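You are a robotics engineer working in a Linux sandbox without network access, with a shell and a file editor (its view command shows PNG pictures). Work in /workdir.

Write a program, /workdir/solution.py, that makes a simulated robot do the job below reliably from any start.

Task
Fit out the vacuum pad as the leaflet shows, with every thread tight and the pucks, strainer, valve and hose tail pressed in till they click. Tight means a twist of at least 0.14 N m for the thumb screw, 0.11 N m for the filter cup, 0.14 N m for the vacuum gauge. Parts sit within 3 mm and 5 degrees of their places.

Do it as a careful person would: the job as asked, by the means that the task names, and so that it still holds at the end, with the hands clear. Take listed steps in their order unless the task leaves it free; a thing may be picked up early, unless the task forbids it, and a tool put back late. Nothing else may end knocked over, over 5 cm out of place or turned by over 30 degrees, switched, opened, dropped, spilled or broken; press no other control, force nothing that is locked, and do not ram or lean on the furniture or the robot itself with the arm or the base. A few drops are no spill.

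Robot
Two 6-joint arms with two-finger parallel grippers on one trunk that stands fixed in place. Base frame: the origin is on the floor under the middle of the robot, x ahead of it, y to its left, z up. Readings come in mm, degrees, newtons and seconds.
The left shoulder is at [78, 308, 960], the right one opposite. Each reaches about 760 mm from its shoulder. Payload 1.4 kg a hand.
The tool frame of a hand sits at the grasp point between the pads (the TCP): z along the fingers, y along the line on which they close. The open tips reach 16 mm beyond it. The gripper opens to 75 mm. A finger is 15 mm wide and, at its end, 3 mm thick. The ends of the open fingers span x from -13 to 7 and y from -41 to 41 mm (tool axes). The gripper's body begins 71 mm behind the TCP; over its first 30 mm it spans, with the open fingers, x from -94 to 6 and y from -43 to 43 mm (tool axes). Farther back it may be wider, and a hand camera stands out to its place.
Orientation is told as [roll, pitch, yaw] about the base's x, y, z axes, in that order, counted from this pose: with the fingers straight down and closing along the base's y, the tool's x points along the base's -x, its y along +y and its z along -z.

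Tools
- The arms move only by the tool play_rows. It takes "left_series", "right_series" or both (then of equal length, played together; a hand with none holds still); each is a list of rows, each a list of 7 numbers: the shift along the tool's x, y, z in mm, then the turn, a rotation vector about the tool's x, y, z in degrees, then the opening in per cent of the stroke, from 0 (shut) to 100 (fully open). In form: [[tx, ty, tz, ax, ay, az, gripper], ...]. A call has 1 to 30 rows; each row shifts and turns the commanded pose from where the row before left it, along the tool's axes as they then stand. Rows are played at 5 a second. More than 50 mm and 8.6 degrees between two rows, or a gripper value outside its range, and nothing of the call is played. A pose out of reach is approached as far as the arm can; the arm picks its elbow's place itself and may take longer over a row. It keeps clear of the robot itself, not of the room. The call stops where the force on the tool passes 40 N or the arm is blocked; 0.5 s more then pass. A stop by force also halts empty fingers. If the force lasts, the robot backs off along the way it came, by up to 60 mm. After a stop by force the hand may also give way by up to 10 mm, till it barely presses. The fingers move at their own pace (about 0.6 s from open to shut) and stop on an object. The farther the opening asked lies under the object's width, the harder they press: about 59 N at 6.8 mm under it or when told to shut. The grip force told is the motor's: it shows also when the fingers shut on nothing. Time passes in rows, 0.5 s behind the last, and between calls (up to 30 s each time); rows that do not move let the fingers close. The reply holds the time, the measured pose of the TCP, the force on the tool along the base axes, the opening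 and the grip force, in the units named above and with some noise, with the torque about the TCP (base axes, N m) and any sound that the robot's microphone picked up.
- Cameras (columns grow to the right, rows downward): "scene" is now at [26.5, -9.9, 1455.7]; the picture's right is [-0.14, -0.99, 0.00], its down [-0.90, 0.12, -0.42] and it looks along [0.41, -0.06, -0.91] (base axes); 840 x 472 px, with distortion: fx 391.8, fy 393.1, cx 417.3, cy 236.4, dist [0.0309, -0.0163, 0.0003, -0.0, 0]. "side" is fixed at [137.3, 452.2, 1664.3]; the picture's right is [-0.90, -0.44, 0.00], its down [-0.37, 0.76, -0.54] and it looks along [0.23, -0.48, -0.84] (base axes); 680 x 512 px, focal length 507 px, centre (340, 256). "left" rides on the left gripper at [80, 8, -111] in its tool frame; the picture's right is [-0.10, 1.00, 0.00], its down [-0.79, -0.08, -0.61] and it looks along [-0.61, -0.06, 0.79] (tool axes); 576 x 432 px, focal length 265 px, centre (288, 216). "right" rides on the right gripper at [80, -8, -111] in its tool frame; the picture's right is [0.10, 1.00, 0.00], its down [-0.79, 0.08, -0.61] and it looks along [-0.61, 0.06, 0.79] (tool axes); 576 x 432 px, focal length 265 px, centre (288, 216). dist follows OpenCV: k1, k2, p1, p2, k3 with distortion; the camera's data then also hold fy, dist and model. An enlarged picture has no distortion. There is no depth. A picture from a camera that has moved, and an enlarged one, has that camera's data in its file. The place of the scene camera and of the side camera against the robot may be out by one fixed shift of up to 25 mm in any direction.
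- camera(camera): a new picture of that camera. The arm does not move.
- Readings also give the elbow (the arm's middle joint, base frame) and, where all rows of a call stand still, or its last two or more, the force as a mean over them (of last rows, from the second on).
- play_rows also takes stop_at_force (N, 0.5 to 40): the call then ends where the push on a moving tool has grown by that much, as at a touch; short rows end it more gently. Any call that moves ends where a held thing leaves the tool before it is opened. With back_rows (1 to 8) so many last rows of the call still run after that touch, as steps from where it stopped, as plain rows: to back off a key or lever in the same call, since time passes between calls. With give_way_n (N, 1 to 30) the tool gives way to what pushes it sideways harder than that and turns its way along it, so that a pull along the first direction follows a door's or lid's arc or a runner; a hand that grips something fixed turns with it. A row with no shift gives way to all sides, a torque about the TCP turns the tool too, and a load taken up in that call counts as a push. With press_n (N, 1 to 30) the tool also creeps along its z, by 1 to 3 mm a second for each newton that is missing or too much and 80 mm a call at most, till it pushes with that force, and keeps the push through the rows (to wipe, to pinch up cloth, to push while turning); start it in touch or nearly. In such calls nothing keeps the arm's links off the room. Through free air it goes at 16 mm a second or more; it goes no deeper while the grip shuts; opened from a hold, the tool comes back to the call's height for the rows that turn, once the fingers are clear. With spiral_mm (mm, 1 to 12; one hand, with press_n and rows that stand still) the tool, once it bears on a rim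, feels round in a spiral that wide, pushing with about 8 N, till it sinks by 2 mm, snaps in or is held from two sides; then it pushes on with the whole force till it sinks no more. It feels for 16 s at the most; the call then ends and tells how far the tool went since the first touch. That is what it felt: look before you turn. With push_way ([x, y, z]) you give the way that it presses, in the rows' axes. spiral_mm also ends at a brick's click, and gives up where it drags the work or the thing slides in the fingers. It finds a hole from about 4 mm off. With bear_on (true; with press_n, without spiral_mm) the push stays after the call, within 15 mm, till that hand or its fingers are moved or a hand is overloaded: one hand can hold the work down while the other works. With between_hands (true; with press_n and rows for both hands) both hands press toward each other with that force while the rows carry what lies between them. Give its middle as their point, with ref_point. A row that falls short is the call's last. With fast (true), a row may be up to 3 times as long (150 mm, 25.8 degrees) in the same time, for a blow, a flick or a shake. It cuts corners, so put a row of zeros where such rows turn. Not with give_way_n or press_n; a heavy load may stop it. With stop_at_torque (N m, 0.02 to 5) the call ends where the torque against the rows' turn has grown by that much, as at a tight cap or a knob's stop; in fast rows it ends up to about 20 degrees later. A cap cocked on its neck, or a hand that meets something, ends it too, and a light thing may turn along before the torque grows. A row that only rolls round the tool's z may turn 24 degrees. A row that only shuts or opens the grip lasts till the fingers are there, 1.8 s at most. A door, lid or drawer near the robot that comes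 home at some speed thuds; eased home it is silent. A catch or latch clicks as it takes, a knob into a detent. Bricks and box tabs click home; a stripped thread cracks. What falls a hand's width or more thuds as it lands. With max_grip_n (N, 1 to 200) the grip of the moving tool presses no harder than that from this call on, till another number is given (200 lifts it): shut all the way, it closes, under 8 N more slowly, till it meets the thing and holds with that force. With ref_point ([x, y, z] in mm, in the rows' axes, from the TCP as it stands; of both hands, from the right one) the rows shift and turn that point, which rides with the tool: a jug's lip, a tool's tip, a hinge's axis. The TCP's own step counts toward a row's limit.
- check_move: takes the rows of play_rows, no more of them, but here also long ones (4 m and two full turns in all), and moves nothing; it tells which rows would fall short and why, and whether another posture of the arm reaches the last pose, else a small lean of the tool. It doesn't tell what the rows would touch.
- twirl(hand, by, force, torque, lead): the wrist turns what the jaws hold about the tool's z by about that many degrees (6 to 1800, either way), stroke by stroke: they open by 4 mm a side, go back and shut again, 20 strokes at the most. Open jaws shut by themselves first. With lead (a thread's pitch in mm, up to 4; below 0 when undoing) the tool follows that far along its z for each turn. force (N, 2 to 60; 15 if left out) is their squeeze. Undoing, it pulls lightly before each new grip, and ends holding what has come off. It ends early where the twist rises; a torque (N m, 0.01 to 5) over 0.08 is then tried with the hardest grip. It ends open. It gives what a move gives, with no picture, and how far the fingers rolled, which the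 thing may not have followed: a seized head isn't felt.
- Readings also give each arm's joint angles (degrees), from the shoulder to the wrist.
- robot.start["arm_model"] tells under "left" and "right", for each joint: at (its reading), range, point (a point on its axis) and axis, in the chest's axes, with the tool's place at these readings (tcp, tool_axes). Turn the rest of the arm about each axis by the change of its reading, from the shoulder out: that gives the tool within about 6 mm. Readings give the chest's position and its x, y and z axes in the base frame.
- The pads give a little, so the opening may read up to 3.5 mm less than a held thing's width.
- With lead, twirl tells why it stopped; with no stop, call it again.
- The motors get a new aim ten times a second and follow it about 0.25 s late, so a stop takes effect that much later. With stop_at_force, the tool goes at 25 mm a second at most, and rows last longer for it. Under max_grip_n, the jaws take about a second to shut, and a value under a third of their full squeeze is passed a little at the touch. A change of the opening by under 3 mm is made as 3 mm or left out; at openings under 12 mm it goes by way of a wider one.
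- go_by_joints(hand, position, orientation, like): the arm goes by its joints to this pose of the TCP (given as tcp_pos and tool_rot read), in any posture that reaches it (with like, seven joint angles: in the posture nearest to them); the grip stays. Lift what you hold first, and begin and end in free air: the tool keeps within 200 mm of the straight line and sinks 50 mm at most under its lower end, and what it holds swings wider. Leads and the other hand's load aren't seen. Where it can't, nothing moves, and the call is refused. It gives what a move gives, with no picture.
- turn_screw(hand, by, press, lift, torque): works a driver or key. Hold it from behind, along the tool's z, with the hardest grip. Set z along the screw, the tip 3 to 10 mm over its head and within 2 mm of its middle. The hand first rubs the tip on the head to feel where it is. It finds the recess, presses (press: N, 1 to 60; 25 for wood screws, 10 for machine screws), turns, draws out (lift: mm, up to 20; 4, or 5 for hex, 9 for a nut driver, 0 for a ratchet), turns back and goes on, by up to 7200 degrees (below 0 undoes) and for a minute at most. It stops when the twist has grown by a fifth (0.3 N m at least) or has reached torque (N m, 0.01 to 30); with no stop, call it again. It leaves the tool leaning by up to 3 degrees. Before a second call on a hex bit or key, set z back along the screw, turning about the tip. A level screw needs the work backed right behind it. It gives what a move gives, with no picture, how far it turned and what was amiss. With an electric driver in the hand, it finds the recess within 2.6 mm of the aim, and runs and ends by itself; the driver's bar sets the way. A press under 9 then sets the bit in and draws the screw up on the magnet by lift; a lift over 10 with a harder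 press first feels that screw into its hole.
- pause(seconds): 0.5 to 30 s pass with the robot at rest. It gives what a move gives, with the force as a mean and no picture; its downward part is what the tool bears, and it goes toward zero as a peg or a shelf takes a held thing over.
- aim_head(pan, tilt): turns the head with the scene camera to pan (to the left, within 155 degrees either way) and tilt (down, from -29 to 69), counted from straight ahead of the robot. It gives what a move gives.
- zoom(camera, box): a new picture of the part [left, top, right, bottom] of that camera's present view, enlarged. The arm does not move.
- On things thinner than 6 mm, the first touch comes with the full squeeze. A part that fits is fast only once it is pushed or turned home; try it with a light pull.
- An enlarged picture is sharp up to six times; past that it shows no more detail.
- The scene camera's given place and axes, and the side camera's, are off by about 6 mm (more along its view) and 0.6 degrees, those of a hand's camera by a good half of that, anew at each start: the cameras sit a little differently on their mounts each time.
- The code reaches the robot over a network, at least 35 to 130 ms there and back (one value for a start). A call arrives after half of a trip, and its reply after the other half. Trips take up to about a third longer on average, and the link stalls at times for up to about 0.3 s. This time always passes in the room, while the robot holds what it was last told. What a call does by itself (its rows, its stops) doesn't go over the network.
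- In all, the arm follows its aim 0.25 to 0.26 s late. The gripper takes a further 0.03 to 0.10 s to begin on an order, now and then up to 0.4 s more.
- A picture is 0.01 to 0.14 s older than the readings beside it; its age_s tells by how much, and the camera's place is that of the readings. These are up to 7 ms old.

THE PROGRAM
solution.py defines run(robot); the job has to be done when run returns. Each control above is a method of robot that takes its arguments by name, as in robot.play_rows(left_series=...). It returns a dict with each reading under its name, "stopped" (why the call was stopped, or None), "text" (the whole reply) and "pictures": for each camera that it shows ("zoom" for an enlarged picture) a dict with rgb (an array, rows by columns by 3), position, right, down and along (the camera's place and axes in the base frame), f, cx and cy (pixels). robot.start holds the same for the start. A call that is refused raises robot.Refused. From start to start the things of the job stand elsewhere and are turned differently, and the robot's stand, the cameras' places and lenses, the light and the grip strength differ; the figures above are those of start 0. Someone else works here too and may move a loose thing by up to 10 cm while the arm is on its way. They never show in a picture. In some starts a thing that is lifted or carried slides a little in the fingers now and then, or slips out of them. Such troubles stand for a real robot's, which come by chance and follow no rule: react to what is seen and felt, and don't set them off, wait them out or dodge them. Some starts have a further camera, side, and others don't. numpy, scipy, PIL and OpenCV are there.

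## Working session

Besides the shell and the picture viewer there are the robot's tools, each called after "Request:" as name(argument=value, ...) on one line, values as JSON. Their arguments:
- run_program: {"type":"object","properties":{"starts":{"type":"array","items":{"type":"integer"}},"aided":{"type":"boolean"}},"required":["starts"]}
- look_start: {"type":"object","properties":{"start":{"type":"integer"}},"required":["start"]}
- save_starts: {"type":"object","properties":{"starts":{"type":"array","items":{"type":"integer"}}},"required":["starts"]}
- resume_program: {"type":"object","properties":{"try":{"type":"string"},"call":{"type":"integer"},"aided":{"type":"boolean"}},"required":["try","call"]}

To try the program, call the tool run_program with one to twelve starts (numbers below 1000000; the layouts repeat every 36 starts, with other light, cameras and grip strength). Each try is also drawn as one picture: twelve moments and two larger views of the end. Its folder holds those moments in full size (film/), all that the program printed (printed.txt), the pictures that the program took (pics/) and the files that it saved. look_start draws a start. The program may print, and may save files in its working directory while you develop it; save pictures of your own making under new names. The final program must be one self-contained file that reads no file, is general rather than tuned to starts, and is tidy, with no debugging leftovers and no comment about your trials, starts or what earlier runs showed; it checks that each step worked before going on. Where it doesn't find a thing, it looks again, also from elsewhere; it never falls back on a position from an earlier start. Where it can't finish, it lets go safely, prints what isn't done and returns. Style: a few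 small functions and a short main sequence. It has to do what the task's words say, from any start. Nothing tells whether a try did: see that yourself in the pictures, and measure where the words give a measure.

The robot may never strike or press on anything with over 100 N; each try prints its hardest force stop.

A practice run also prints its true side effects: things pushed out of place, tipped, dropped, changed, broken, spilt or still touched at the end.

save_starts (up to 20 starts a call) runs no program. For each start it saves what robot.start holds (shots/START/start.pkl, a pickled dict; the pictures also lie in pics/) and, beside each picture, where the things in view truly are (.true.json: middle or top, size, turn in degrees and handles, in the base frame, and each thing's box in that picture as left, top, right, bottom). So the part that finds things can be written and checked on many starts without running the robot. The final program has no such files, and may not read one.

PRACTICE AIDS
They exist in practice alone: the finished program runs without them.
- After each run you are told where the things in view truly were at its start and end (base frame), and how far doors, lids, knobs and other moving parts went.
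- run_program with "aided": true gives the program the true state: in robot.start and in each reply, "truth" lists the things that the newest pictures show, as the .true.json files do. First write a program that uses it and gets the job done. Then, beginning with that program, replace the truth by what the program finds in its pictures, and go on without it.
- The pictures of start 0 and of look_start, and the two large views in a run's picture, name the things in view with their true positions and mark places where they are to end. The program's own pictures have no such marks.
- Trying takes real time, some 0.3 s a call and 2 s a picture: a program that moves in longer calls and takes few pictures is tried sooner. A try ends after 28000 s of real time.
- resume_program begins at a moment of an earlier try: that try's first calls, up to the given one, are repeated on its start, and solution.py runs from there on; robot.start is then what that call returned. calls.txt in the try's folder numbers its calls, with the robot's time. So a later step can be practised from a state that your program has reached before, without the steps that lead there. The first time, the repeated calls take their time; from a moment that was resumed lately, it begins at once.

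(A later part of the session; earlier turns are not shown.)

View /workdir/pics/m.png

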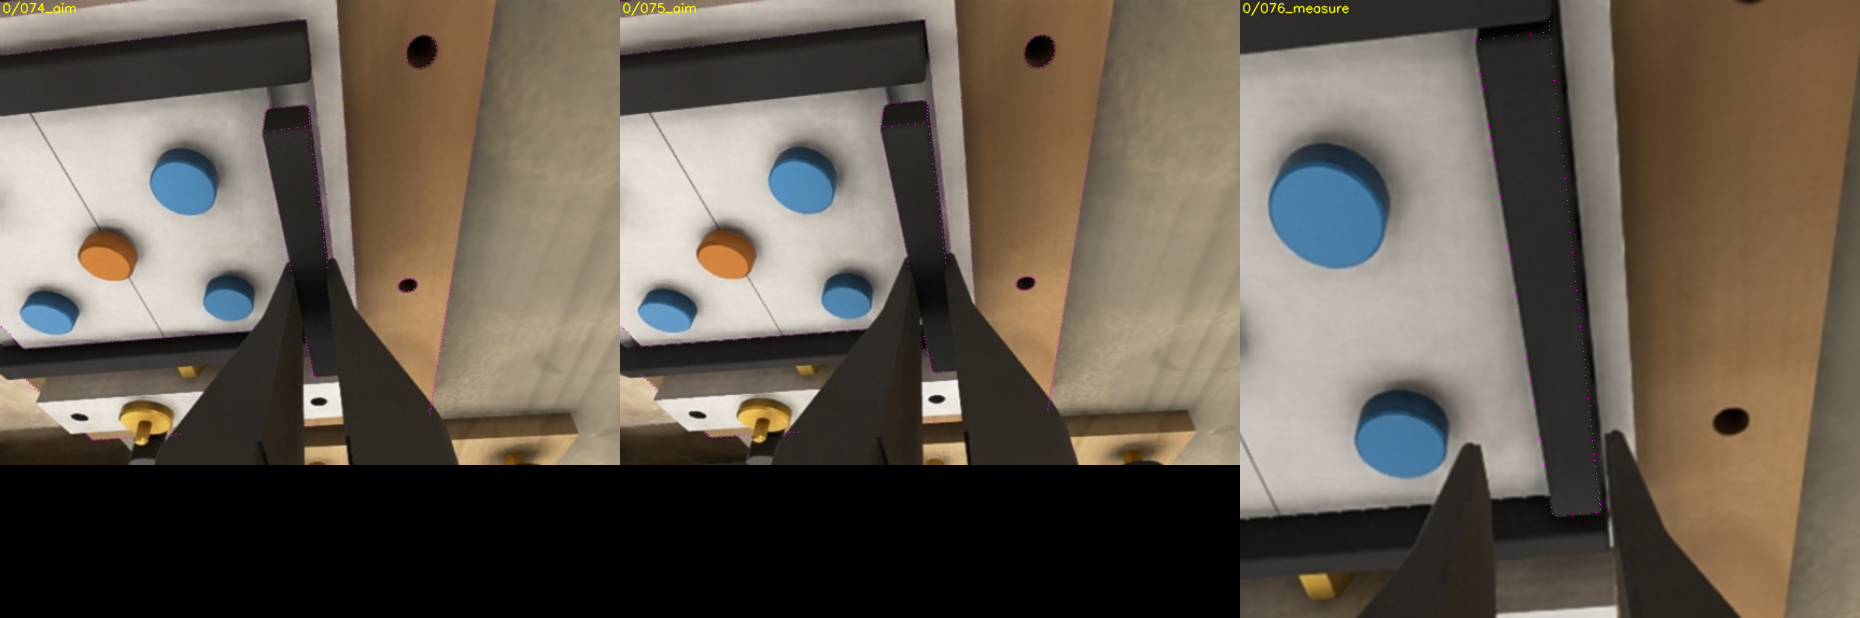

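```bash
cd /workdir; ls; wc -l src/*; cat src/h_skills.py
```

```text
build.py
dev
lst.py
mont.py
pics
runs
sh.py
shots
solution.py
src
start0
   127 src/a_geometry.py
   256 src/b_shapes.py
   233 src/c_vision.py
   176 src/d_survey.py
   251 src/e_arm.py
   218 src/f_plan.py
   261 src/g_bench.py
   535 src/h_skills.py
   121 src/i_main.py
  2178 total
# ---------------------------------------------------------------- taking and laying down

SQUEEZE = {"cup": 24, "cartridge": 30}  # newtons; all else takes the full grip
LEEWAY = 3  # by how much a grip may have turned out deeper than planned


def one_grip(hand):
    """The grip that a hand has on its part."""
    return Grips(inv(hand.hold)[None], np.array([hand.width]), np.zeros(1))


def shove(bench, thing, push):
    """Slide a part over the table with the shut fingers, in stretches so short that nothing heavy gives way."""
    hand, heading = push.hand, unit(push.shift)
    note("shove", thing.kind, hand.name, push.cost, push.shift, "tilt", angle_between(push.tool[:3, 2], -Z))  # DEBUG
    bench.use(hand)
    hand.travel(pose(HOVER * Z) @ push.tool, bench.relief(), 0)
    hand.line(pose(14 * Z) @ push.tool)
    hand.settle(push.tool, 2.5)
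    for distance in np.arange(7, norm(push.shift) + 8, 10):
        hand.line(pose(distance * heading) @ push.tool, 3, push=0.5 * WEIGHTS.get(thing.kind, 0) * heading, rest=0)
        gone = (hand.pose() - push.tool)[:3, 3] @ heading
        note("  gone", distance, (hand.pose() - push.tool)[:3, 3], hand.reading("ft_force"))  # DEBUG
        if gone < distance - 18:
            break
    thing.T = pose(max(gone - 7, 0) * heading) @ thing.T
    hand.line(pose(-4 * heading) @ hand.pose(), 4, rest=0)
    hand.line(pose(HOVER * Z) @ hand.pose(), 10)


def plan_grasp(bench, thing, route):
    """A grasp on a part; one that lies too awkwardly for that is shoved elsewhere instead."""
    grasp = route.grasp(thing, bench.relief(thing), bench.random)
    if grasp and grasp.effort + 5 * bench.misses < 15:
        return grasp
    push = route.push(thing, bench.relief(), bench.bounds, bench.random)
    note("awkward", grasp and grasp.effort, push and push.cost, route.prospects(thing, np.zeros((1, 3))))  # DEBUG
    if push and not (grasp and push.cost > grasp.effort + 5 * bench.misses):
        shove(bench, thing, push)
        bench.misses = 0
        raise Trouble(f"the {thing.kind} had to be shoved")
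    if not grasp:
        raise Trouble(f"there is no way to take the {thing.kind}")
    return grasp


def take(bench, thing, route):
    """Pick up a loose part in a way that suits its route; returns the hand."""
    grasp = route.grasp(thing, bench.relief(thing), bench.random)
    bench.inspect(grasp.hand if grasp else bench.nearest_hand(thing.middle()), thing)
    for _ in range(4):
        grasp = plan_grasp(bench, thing, route)
        hand, before = grasp.hand, thing.T
        note("take", thing.kind, hand.name, grasp.cost, grasp.effort, "tilt", angle_between(grasp.tool[:3, 2], -Z), grasp.width, grasp.opening)  # DEBUG
        bench.use(hand)
        hand.travel(hover(grasp.tool), bench.relief(), min(grasp.opening, 75))
        view = hand.look(thing.middle(), thing.shape.radius + 15)
        seen = locate(view, thing.kind, thing.T[None], 10, bench.around(hand, thing), (3, 3, 0.8, 1.5, 1.5, 3), 1)
        shot("hover", view, [seen], others=hand.fingers())  # DEBUG
        bench.confirm(thing, seen)
        tool = thing.T @ inv(before) @ grasp.tool
        if norm(gap(grasp.tool, tool)[:3]) < 5:
            break
    hand.line(hover(tool, 14))
    hand.settle(tool)
    missed = gap(tool, hand.pose())
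    width = hand.grip(0, SQUEEZE.get(thing.kind, 200)) if norm(missed[:3]) < 4 else 0
    note(" grip", width, missed)  # DEBUG
    if not -4 < width - grasp.width < 2:
        hand.grip(min(grasp.opening, 75))
        hand.line(hover(tool))
        bench.misses += 1
        raise Trouble(f"the fingers missed the {thing.kind}")
    hand.held, hand.width, hand.source = thing, grasp.width, hand.pose()
    hand.hold = inv(tool @ step(missed * [1, 0, 1, 0, 1, 0])) @ thing.T
    lift(hand)
    if "strip" in thing.kind:
        tell_side(hand, (width + hand.reading("grip_width")) / 2)
    bench.sight_held(hand, hand.look(thing.middle(), thing.shape.radius + 10))
    return hand


def lift(hand):
    """Raise the held part, or leave it where it is if a thread holds it there."""
    here = hand.pose()
    hand.line(hover(here, 14), 7)
    note(" lifted", (hand.pose() - here)[2, 3], hand.reading("ft_force"))  # DEBUG
    if hand.held.threaded and (hand.pose() - here)[2, 3] < 4:
        hand.line(here, 7)
        raise Trouble(f"the {let_go(hand).kind} is stuck")
    hand.line(hover(here), 12)


def tell_side(hand, width):
    """A strip is a millimetre higher than wide, so the fingers' width tells which of its faces they hold."""
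    note(" strip width", width, hand.width)  # DEBUG
    if abs(hand.hold[1, 1]) < 0.95 and abs(hand.hold[1, 2]) < 0.95:
        return
    hand.width = 13 if width > 11.15 else 12
    if (hand.width == 13) != (abs(hand.hold[1, 2]) > 0.7):
        hand.hold = hand.hold @ turn(X, 90)
        hand.held.T = hand.pose() @ hand.hold


def let_go(hand):
    """Open the fingers a little and draw back."""
    here, thing = hand.pose(), hand.held
    hand.follow([here], rest=0)
    hand.held = None
    hand.grip(hand.width + 8)
    hand.line(hover(here, 12), 8, rest=0)
    hand.line(hover(here))
    return thing


def set_down(bench, hand, route):
    """Lay the held part on the spot from which its route goes on best."""
    costs, stop = route.by_stop(hand, one_grip(hand))
    tool, rest = stop(0) if np.isfinite(costs[0]) else (pose(2 * Z) @ hand.source, hand.source @ hand.hold)
    note("set down", costs[0], tool[:3, 3], "tilt", angle_between(tool[:3, 2], -Z), angle_between((tool @ hand.hold)[:3, 2], Z))  # DEBUG
    hand.travel(hover(tool), route.relief)
    hand.line(hover(tool, 8))
    hand.settle(tool)
    held, resting = (carry(T, hand.held.shape.corners)[:, 2].min() for T in (tool @ hand.hold, rest))
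    hand.line(pose((resting - held) * Z) @ tool, 1.5)
    let_go(hand).T = rest


def fetch(bench, seat):
    """Get a part into a hand such that the hand can bring it to the seat; returns the hand."""
    kind = seat.kind
    for _ in range(5):
        doubts = sum(thing.kind == kind for thing in bench.doubted[-3:])
        if (doubts == 3 and bench.failures % 2) or not any(thing.kind == kind for thing in bench.loose):
            bench.scout(kind)
        things = [thing for thing in bench.loose if thing.kind == kind]
        things = [thing for thing in things if norm(thing.middle() - seat.pose(bench)[:3, 3]) < 25 + thing.shape.radius / 2] or things
        if len(things) > 1:
            route = bench.route(kind, seat.goal(bench))
            grasps = [route.grasp(thing, bench.relief(thing), bench.random) for thing in things]
            things = [things[np.argmin([grasp.cost if grasp else np.inf for grasp in grasps])]]
        route = bench.route(kind, seat.goal(bench), things[0])
        hand = take(bench, things[0], route)
        straight = bench.route(kind, seat.goal(bench, LEEWAY)).straight(hand, one_grip(hand))[0][0]
        if straight < RESTAGE + 10 or straight < route.by_stop(hand, one_grip(hand))[0][0] + 3:
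            return hand
        set_down(bench, hand, route)
    raise Trouble(f"no fitting grip on the {kind}")


# ---------------------------------------------------------------- fitting parts

class Seat:
    """Where a part belongs on its host, the height at which it meets its opening, and how it is put and made fast."""

    def __init__(self, kind, host, place, entry, put, fasten, yaw=0):
        self.kind, self.host, self.T = kind, host, pose(place) @ turn(Z, yaw)
        self.entry, self.put, self.fasten = entry, put, fasten
        self.ready = {"screw": 8, "cup": 10, "fence": 20}.get(kind, entry - 1.5 if entry else 5)  # the most that it stands up once put
        self.thing, self.done, self.redo = None, False, False

    def pose(self, bench):
        return bench.host(self.host).T @ self.T

    def goal(self, bench, leeway=0):
        """The pose as far down as the fingers have to bring the part."""
        return self.pose(bench) @ pose(Z * (leeway + 2))


def take_aim(bench, hand, seat):
    bench.sight_work(hand, seat.host, seat.pose(bench)[:3, 3], max(80, SHAPES[seat.kind].radius + 20))


def arrive(bench, hand, seat, start):
    """Carry the held part to a start pose (in the seat's frame) and take aim there.

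    Returns a function that gives the tool pose for any such pose, and one that tells the part's present one."""
    def tool_at(T):
        return seat.pose(bench) @ T @ spin @ inv(hand.hold)

    for _ in range(3):
        goal, hold = seat.goal(bench, LEEWAY), hand.hold
        costs, tool = bench.route(seat.kind, goal).straight(hand, one_grip(hand))
        if np.isinf(costs[0]):
            raise Trouble(f"the {seat.kind} lies badly in the fingers")
        spin = inv(goal) @ tool(0) @ hand.hold
        note("arrive", seat.kind, costs[0], "tilt", angle_between(tool(0)[:3, 2], -Z))  # DEBUG
        hand.travel(pose(22 * Z) @ tool_at(start), bench.relief())
        hand.line(tool_at(start))
        take_aim(bench, hand, seat)
        if norm(gap(hold, hand.hold)[3:]) < 8:
            break
    return tool_at, lambda: gap(seat.pose(bench), hand.pose() @ hand.hold @ inv(spin))


def peck_in(bench, hand, seat):
    """Dip the part onto its opening, each time a little elsewhere, until it sinks in."""
    def dip(aim, *heights):
        hand.follow(tool_at(pose(np.outer(seat.entry + np.array(heights), Z)) @ aim))
        return offset()[:3] - seat.entry * Z

    landings = [-1.1, -1.1]
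    for n in range(24):
        if n % 8 == 0:
            tool_at, offset = arrive(bench, hand, seat, pose((seat.entry + 12) * Z))
            centre = dip(np.eye(4), 13, 13, 10, 7, 4) * [-0.6, -0.6, 0]
            note("  dry", offset())  # DEBUG
        if n % 4 == 0:
            take_aim(bench, hand, seat)
        skew = np.sin(2.1 * n) * min(1, n / 6) * (seat.kind == "fence")
        aim = pose(centre + carry(turn(Z, 137.5 * n), (0.55 + n // 8 * 0.25) * np.sqrt(n % 8) * X)) @ turn(Z, skew)
        rim = sorted(landings)[-2]
        landings.append(dip(aim, 10, 10, 7, 4, 1, -2, -5)[2])
        note("  peck", aim[:2, 3] - centre[:2], offset()[:3] - seat.entry * Z, hand.reading("ft_force")[2])  # DEBUG
        if landings[-1] < rim - 1.6 and dip(aim, -7, -9)[2] < rim - 3.4:
            break
    else:
        raise Trouble(f"the {seat.kind} does not find its hole")
    note("  sank", offset(), hand.reading("ft_force")[2])  # DEBUG
    hand.line(pose(-min(offset()[2] - 5, 25) * Z * (seat.kind == "cup")) @ hand.pose(), 3)
    stir(hand, (0, 2, 4, 5, 2, 0) if seat.fasten is screw_home else (0,))
    for aside in 2.5 * SPINS[np.arange(8) * 9 % 24, :3, 0]:
        if offset()[2] > seat.ready - 1.7 and seat.fasten is screw_home:
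            dip(pose(aside) @ aim, *(offset()[2] - seat.entry + np.array([2.5, 2.5, 0, -3])))
            note("   jog", offset())  # DEBUG
    note("  down", offset(), hand.reading("ft_force")[2])  # DEBUG


def stir(hand, radii):
    """Circle with the held part under a light push, so that it drops as deep as it will."""
    centre = hand.pose()
    for radius in radii:
        centre[2, 3] = hand.pose()[2, 3] - 1
        hand.follow(pose(radius * SPINS[::3 if radius else 12, :3, 0]) @ centre, -2.5 * Z, rest=0)
        note("   stir", hand.pose()[:3, 3] - centre[:3, 3], hand.reading("ft_force")[2])  # DEBUG


def slide_in(bench, hand, seat):
    """Set the manifold on the pad's board and slide its nipple into the plate."""
    tool_at, offset = arrive(bench, hand, seat, pose([0, -18, 14]))
    inward = seat.pose(bench)[:3, 1]
    for n in range(10):
        aside = 0.7 * (n // 2) * (-1) ** (n // 2)
        hand.settle(tool_at(pose([aside, -15, 1])))
        hand.line(tool_at(pose([aside, -15, 0])), push=-1.5 * Z)
        hand.line(tool_at(pose([aside, 0, 0])), 2, push=1.5 * inward - 1.5 * Z, rest=2)
        note("  slide", offset())  # DEBUG
        if offset()[1] > -8:
            hand.line(tool_at(pose(Y)), 2, push=4.5 * inward - 1.5 * Z, rest=3)
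            note("  slide", offset())  # DEBUG
            return
    raise Trouble("the manifold's nipple does not find its hole")


def lay_in(bench, hand, seat):
    """Dip a corner of the strip into the groove, slide it against an end and a side, and lay it flat.

    Heights count from where it comes to rest on the plate's rim, to which the seat's y points."""
    tool_at, offset = arrive(bench, hand, seat, pose(20 * Z))
    axes, place, slope = seat.pose(bench)[:3, :3], seat.pose(bench)[:3, 3], 3 if seat.kind == "long strip" else 7
    ways = np.where(np.array([(tool_at(np.eye(4))[:3, 3] - place) @ axes[:, 0], (arm_base(hand.side) - place) @ axes[:, 1], 1]) < 0, -1, 1)

    def stance(x, y, z, roll=0, pitch=0):
        corner = SHAPES[seat.kind].corners.max(0) * ways * [1, 1, -1]
        return tool_at(pose([x, y, z + level] * ways) @ about(corner, turn(Y, ways[0] * pitch) @ turn(X, -ways[1] * roll)))

    def ease_to(push, *where):
        hand.line(stance(*where), 1.5, 2, push=axes @ (push * ways * [1, 1, -1]), rest=2)
        note("  lay", where, np.append(offset()[:3] * ways - level * Z, offset()[3:]), hand.reading("ft_force"))  # DEBUG
        return offset()[:3] * ways - level * Z

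    for _ in range(4):
        level = 0
        hand.settle(stance(0, 0, 19))
        take_aim(bench, hand, seat)
        hand.line(stance(0, 14.5 * ways[1], 16), 6)
        level = np.clip(ease_to((0, 0, 3), 0, 14.5 * ways[1], 4)[2] - 5, -2.5, 4)
        hand.line(stance(0, 14.5 * ways[1], 16), 6, rest=0)
        hand.settle(stance(-4, -3, 7, 16, slope))
        ease_to((0, 0, 1), -4, -3, 1.5, 16, slope)
        if ease_to((2, 0, 1), 0.5, -3, 1.5, 16, slope)[0] < 5:
            ease_to((1.5, 0, 2), 0.5, -3, 1.5, 16)
            ease_to((0.5, 1.5, 2), 0.5, 0.5, 0.5, 16)
            ease_to((0, 1.5, 2.5), 0.5, 0.5, 0)
            for x, y in (-1, 0), (0, -1), (1, 0), (0, 1):
                ease_to((1.5 * x, 1.5 * y, 3), x, y, 0)
            if ease_to((0, 0, 4), 0, 0, 0)[2] < 2.5:
                return
        hand.line(pose(18 * Z) @ hand.pose(), 5)
        ways[0] *= -1
    raise Trouble(f"the {seat.kind} does not go into the groove")


def adopt(bench, seat, thing):
    """Count a loose part as standing on the seat."""
    bench.loose.remove(thing)
    bench.fitted.append(thing)
    seat.thing = thing


def unseat(bench, seat, reason):
    """Count the part on a seat as loose again, to be put anew."""
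    bench.fitted.remove(seat.thing)
    bench.loose.append(seat.thing)
    seat.thing, seat.done, seat.redo = None, False, True
    raise Misfit(f"the {seat.kind} {reason}")


def behold(bench, hand, seat):
    """Look whether the part stands on its seat, first from where the hand is, if any; returns how far it is off (mm, degrees)."""
    thing, kind = seat.thing, seat.kind
    for again in False, True:
        if again or not hand or angle_between(carry(hand.pose(), hand.mount[:3, 3]) - thing.middle(), Z) > 50:
            hand = hand or bench.nearest_hand(thing.middle())
            bench.visit(hand, thing.middle(), thing.shape.radius)
        view = bench.sight_work(hand, seat.host, thing.middle(), max(70, thing.shape.radius + 20))
        others, place = bench.around(hand, thing), seat.pose(bench)
        if kind in ROUND:
            seen = locate(view, kind, place @ pose(np.outer(np.arange(0, 13, 2), Z)), 0.5, others, (0.4, 0.4, 4, 1.5, 1.5, 1))
        else:
            seen = locate(view, kind, place @ pose(np.outer([0, 5, 10], Z)[:3 if kind == "fence" else 1]), 3, others, (2, 1.5), 1)
        off = gap(place, seen.T)
        note("measure", kind, seen.quality, off)  # DEBUG
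        shot("measure", view, [seen], others=others, crop=(thing.middle(), thing.shape.radius + 20))  # DEBUG
        if seen.quality > 0.44 and norm(off[:2]) < 4.5 and off[2] < seat.ready:
            thing.T = seen.T
            return off
    unseat(bench, seat, "is not on its seat")


def fingertip(bench, points, relief, slant=30):
    """The best hand and tool poses to have the shut fingertips at these points, in one attitude; or None."""
    leans = turn(np.array(list(itertools.product(range(-slant, slant + 1, 10), repeat=2))) @ [X, Y])
    attitude = (leans[:, None] @ SPINS).reshape(-1, 4, 4) @ pose(axes=DOWN)
    tips = carry(attitude, np.array([[6, 3, 16], [6, -3, 16], [-6, 3, 16], [-6, -3, 16]]))
    weights = np.exp(-tips[..., 2:] + tips[..., 2:].min(1, keepdims=True))
    lowest = (tips * weights).sum(1) / weights.sum(1) * [1, 1, 0] + tips[..., 2:].min(1) * Z
    tools = pose(np.array(points)[:, None] - lowest) @ attitude
    costs = np.array([sum(tool_costs(hand, pose(2 * Z) @ row, [0], relief) for row in tools) for hand in bench.hands])
    costs += 6 * np.array([[hand.parked] for hand in bench.hands]) + bench.random.uniform(0, 0.5, costs.shape)
    which, best = np.unravel_index(costs.argmin(), costs.shape)
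    if not np.isfinite(costs.min()):
        raise Trouble("no way to get the fingertips there")
    return bench.hands[which], tools[:, best]


def poke(bench, seat, spots, force):
    """Press on spots (in the seat's frame), up to the force or to a click; returns by how much each lies higher."""
    place, before = seat.pose(bench), bench.pad.T
    hand, tools = fingertip(bench, carry(place, np.array(spots)), bench.relief(seat.thing))
    bench.use(hand)
    hand.travel(pose(35 * Z) @ tools[0], bench.relief(), 0)
    take_aim(bench, hand, seat)
    rise, rises = np.clip(gap(seat.pose(bench), seat.thing.T)[2], 0, 12), []

    def press(push):
        hand.follow([pose((hand.pose() - tool)[2, 3] * Z) @ tool], -push * Z, rest=2)
        note("  poke", push, hand.reading("ft_force"), hand.pose()[:3, 3] - tool[:3, 3])  # DEBUG

    for tool in bench.pad.T @ inv(before) @ tools:
        hand.line(pose((rise + 22) * Z) @ tool, rest=0)
        hand.settle(pose((rise + 6) * Z) @ tool)
        hand.line(pose((rise - 3) * Z) @ tool, 1.5)
        for push in np.linspace(0, force, int(force / 4) + 1)[1:]:
            if not bench.link.clicked:
                press(push)
        press(4)
        rises.append((hand.pose() - tool)[2, 3])
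        hand.line(pose((rise + 22) * Z) @ tool, rest=0)
    hand.line(pose(35 * Z) @ tool)
    hand.grip(50)
    note("stands", seat.kind, np.array(rises))  # DEBUG
    return np.array(rises)


def top_spots(seat):
    """Where to press on a part: its middle, or both ends of a long one."""
    length, _, top = seat.thing.shape.corners.max(0)
    return [(0, 0, top)] if seat.kind in ROUND else [(length - 15, 0, top), (15 - length, 0, top)]


def rest_home(bench, seat):
    off = gap(seat.pose(bench), seat.thing.T)
    if norm(off[:3]) > 2.6 or norm(off[3:]) > 3:
        unseat(bench, seat, "does not lie right")


def click_home(bench, seat):
    for _ in range(3):
        if not bench.link.clicked:
            poke(bench, seat, top_spots(seat), 33)
    if not bench.link.clicked:
        unseat(bench, seat, "does not click home")


def press_home(bench, seat):
    for _ in range(2):
        if abs(poke(bench, seat, top_spots(seat), 20)).max() < 3.2:
            return
    unseat(bench, seat, "does not go down")


def bed_home(bench, seat):
    """Press on both ends of a strip, and tell their heights against the plate beside it."""
    for _ in range(2):
        first, plate, last = poke(bench, seat, np.insert(top_spots(seat), 1, (0, -20, -1.5), 0), 8)
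        if max(first, last) - plate < 2.6:
            return
    unseat(bench, seat, "does not go down")


SLIP_GRIP = {"screw": 45, "gauge": 24, "cup": 24}  # newtons, at which the fingers slip before the thread suffers
TIGHT = 0.24  # N m, as read with the wrist's friction in it


def turning_range(bench, seat):
    """The hand that can turn a seated part the farthest in one stroke, and its tool poses for that stroke."""
    (height, width), best = ROUND[seat.kind][0], (0, None, None)
    relief, top = bench.relief(seat.thing), seat.thing.shape.corners[:, 2].max()
    tools = seat.pose(bench) @ turn(Z, np.arange(0, -720, -10)) @ pose((top - 9 + 16) * Z, DOWN)
    for hand in bench.hands:
        q, margin = hand.reach(tools)
        fine = (margin > 3) & (hand.reach(hover(tools, 30))[1] > 1) & (relief.room(tools, hand_skin(width, width + 8)) > 1)
        for first in range(36):
            count = np.argmin(np.append(fine[first:first + 21], False))
            score = count + margin[first:first + count + 1].min().clip(0, 20) / 10 - 3 * hand.parked
            if count > 3 and score > best[0]:
                best = score, hand, tools[first:first + count]
    if best[1] is None:
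        raise Trouble(f"no room to turn the {seat.kind}")
    return best[1:]


def stroke(hand, tools, push):
    """Turn through the tool poses bit by bit, until the part resists or the slipping fingers stray off it.

    Returns the index of the last pose, and the sign of tightness that showed: 0 for none, 1 for a clear one."""
    stride = 90 // hand.width
    for first in range(0, len(tools) - 1, stride):
        last = min(first + stride, len(tools) - 1)
        hand.follow(tools[last:first:-2][::-1], push, rest=0, fast=True)
        resisted, strayed = hand.reading("ft_torque")[2] > TIGHT, norm(gap(tools[last], hand.pose())[:2]) > 6
        if resisted or strayed:
            return last, 1 if resisted else 0.5
    return last, 0


def twist(bench, seat, way, most):
    """Turn the part in (way 1) or out (way -1) by up to so many degrees; returns how far, whether it got tight, and the hand."""
    hand, tools = turning_range(bench, seat)
    hand.width, before = ROUND[seat.kind][0][1], bench.pad.T
    bench.use(hand)
    hand.travel(hover(tools[::way][0], 30), bench.relief(), hand.width + 9)
    rise = behold(bench, hand, seat)[2]
    tools = pose(rise / 2 * Z) @ bench.pad.T @ inv(before) @ tools[::way]
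    hand.settle(tools[0])
    reached = tightness = turned = 0
    note("strokes", hand.name, len(tools), way)  # DEBUG
    while turned < most and tightness < 3:
        hand.play([hand.aim], [hand.width + 9])
        hand.follow(np.vstack([tools[reached::-2], tools[:1]]), fast=True)
        hand.grip(0, SLIP_GRIP[seat.kind] * (1 if way > 0 else 1.4))
        seat.thing.threaded = True
        reached, sign = stroke(hand, tools, -2.5 * Z * (way > 0))
        turned, tightness = turned + 10 * reached, tightness + sign if sign and way > 0 else 0
        note("  stroke", bench.link.reply["time"], reached, hand.reading("grip_width"), gap(tools[reached], hand.pose()), hand.reading("ft_torque")[2], tightness)  # DEBUG
    let_go(hand)
    return turned, tightness >= 3, hand


def screw_home(bench, seat):
    """Turn the part in till it is tight, and out again if it got tight before it was down."""
    turned, tight, hand = twist(bench, seat, 1, 3200)
    if not tight:
        unseat(bench, seat, "does not get tight")
    if behold(bench, hand, seat)[2] > 2.2 and turned < 800:
        twist(bench, seat, -1, turned + 200)
        raise Trouble(f"the {seat.kind} got tight before it was down")


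def free_run(bench, thing, margin):
    """How far the pad may be drawn toward the robot before it comes within a margin (mm) of a loose part."""
    runs = np.arange(0, 200, 5)
    points = carry(inv(bench.pad.T), carry(thing.T, thing.shape.skin) + runs[:, None, None] * X) - bench.pad.shape.middle
    met = (abs(points) < np.ptp(bench.pad.shape.corners, axis=0) / 2 + margin)[..., :2].all(-1).any(-1)
    return runs[met].min(initial=999)


def wanted_pull(bench):
    """How far the pad is to come toward the robot, so that the arms reach all of it; the table's edge sets a limit."""
    pull = min(bench.pad.T[0, 3] - 360, carry(bench.pad.T, bench.pad.shape.corners)[:, 0].min() - bench.bounds[0, 0] + 85)
    return pull if pull > 20 else 0


def clear_away(bench, things):
    for thing in things:
        route = bench.route(thing.kind, None, thing, keep_out=200)
        set_down(bench, take(bench, thing, route), route)


def clear_way(bench):
    """Move the parts that lie before the pad, or in the gaps beside it, to free spots."""
    pull, near = wanted_pull(bench), [thing for thing in bench.loose if thing.middle()[0] < bench.pad.middle()[0] + 20]
    clear_away(bench, [thing for thing in near if pull and free_run(bench, thing, 8) < pull + 10])


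def draw_near(bench):
    """Pull the pad by its rim toward the robot."""
    pull = min(wanted_pull(bench), *(free_run(bench, thing, -4) - 10 for thing in bench.loose))
    if pull < 20:
        return
    rims = bench.pad.T @ pose([[-85.5, -25, 0], [85.5, -25, 0], [7, -70.7, 0], [7, 70.7, 0]]) @ turn(Z, [90, 90, 0, 0])
    tools = rims[rims[:, 0, 3].argmin()] @ HALF_TURNS[:2, None] @ turn(Y, np.arange(-20, 21, 10)) @ pose(12.5 * Z, DOWN)
    tools, relief = tools.reshape(-1, 4, 4), bench.relief()
    costs = np.array([tool_costs(hand, pose(8 * Z) @ tools, [17], relief) for hand in bench.hands])
    which, best = np.unravel_index(costs.argmin(), costs.shape)
    hand, grip = bench.hands[which], inv(bench.pad.T) @ tools[best]
    bench.use(hand)
    hand.travel(hover(tools[best], 25), relief, 17)
    bench.sight_work(hand, "pad", tools[best][:3, 3], 100)
    hand.settle(hover(bench.pad.T @ grip, 7))
    hand.line(bench.pad.T @ grip, 2, push=-2 * Z)
    width, here = hand.grip(0, 40), hand.pose()
    if width > 4:
        hand.line(pose(-pull * X) @ here, 6, push=-10 * X)
    note("drag", pull, width, hand.pose()[:3, 3] - here[:3, 3])  # DEBUG
    bench.move_work(pose((hand.pose()[:3, 3] - here[:3, 3]) * [1, 1, 0]))
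    hand.width = 9
    let_go(hand)
    bench.survey()
    if wanted_pull(bench) > 30:
        raise Trouble("the pad did not come near enough")
```

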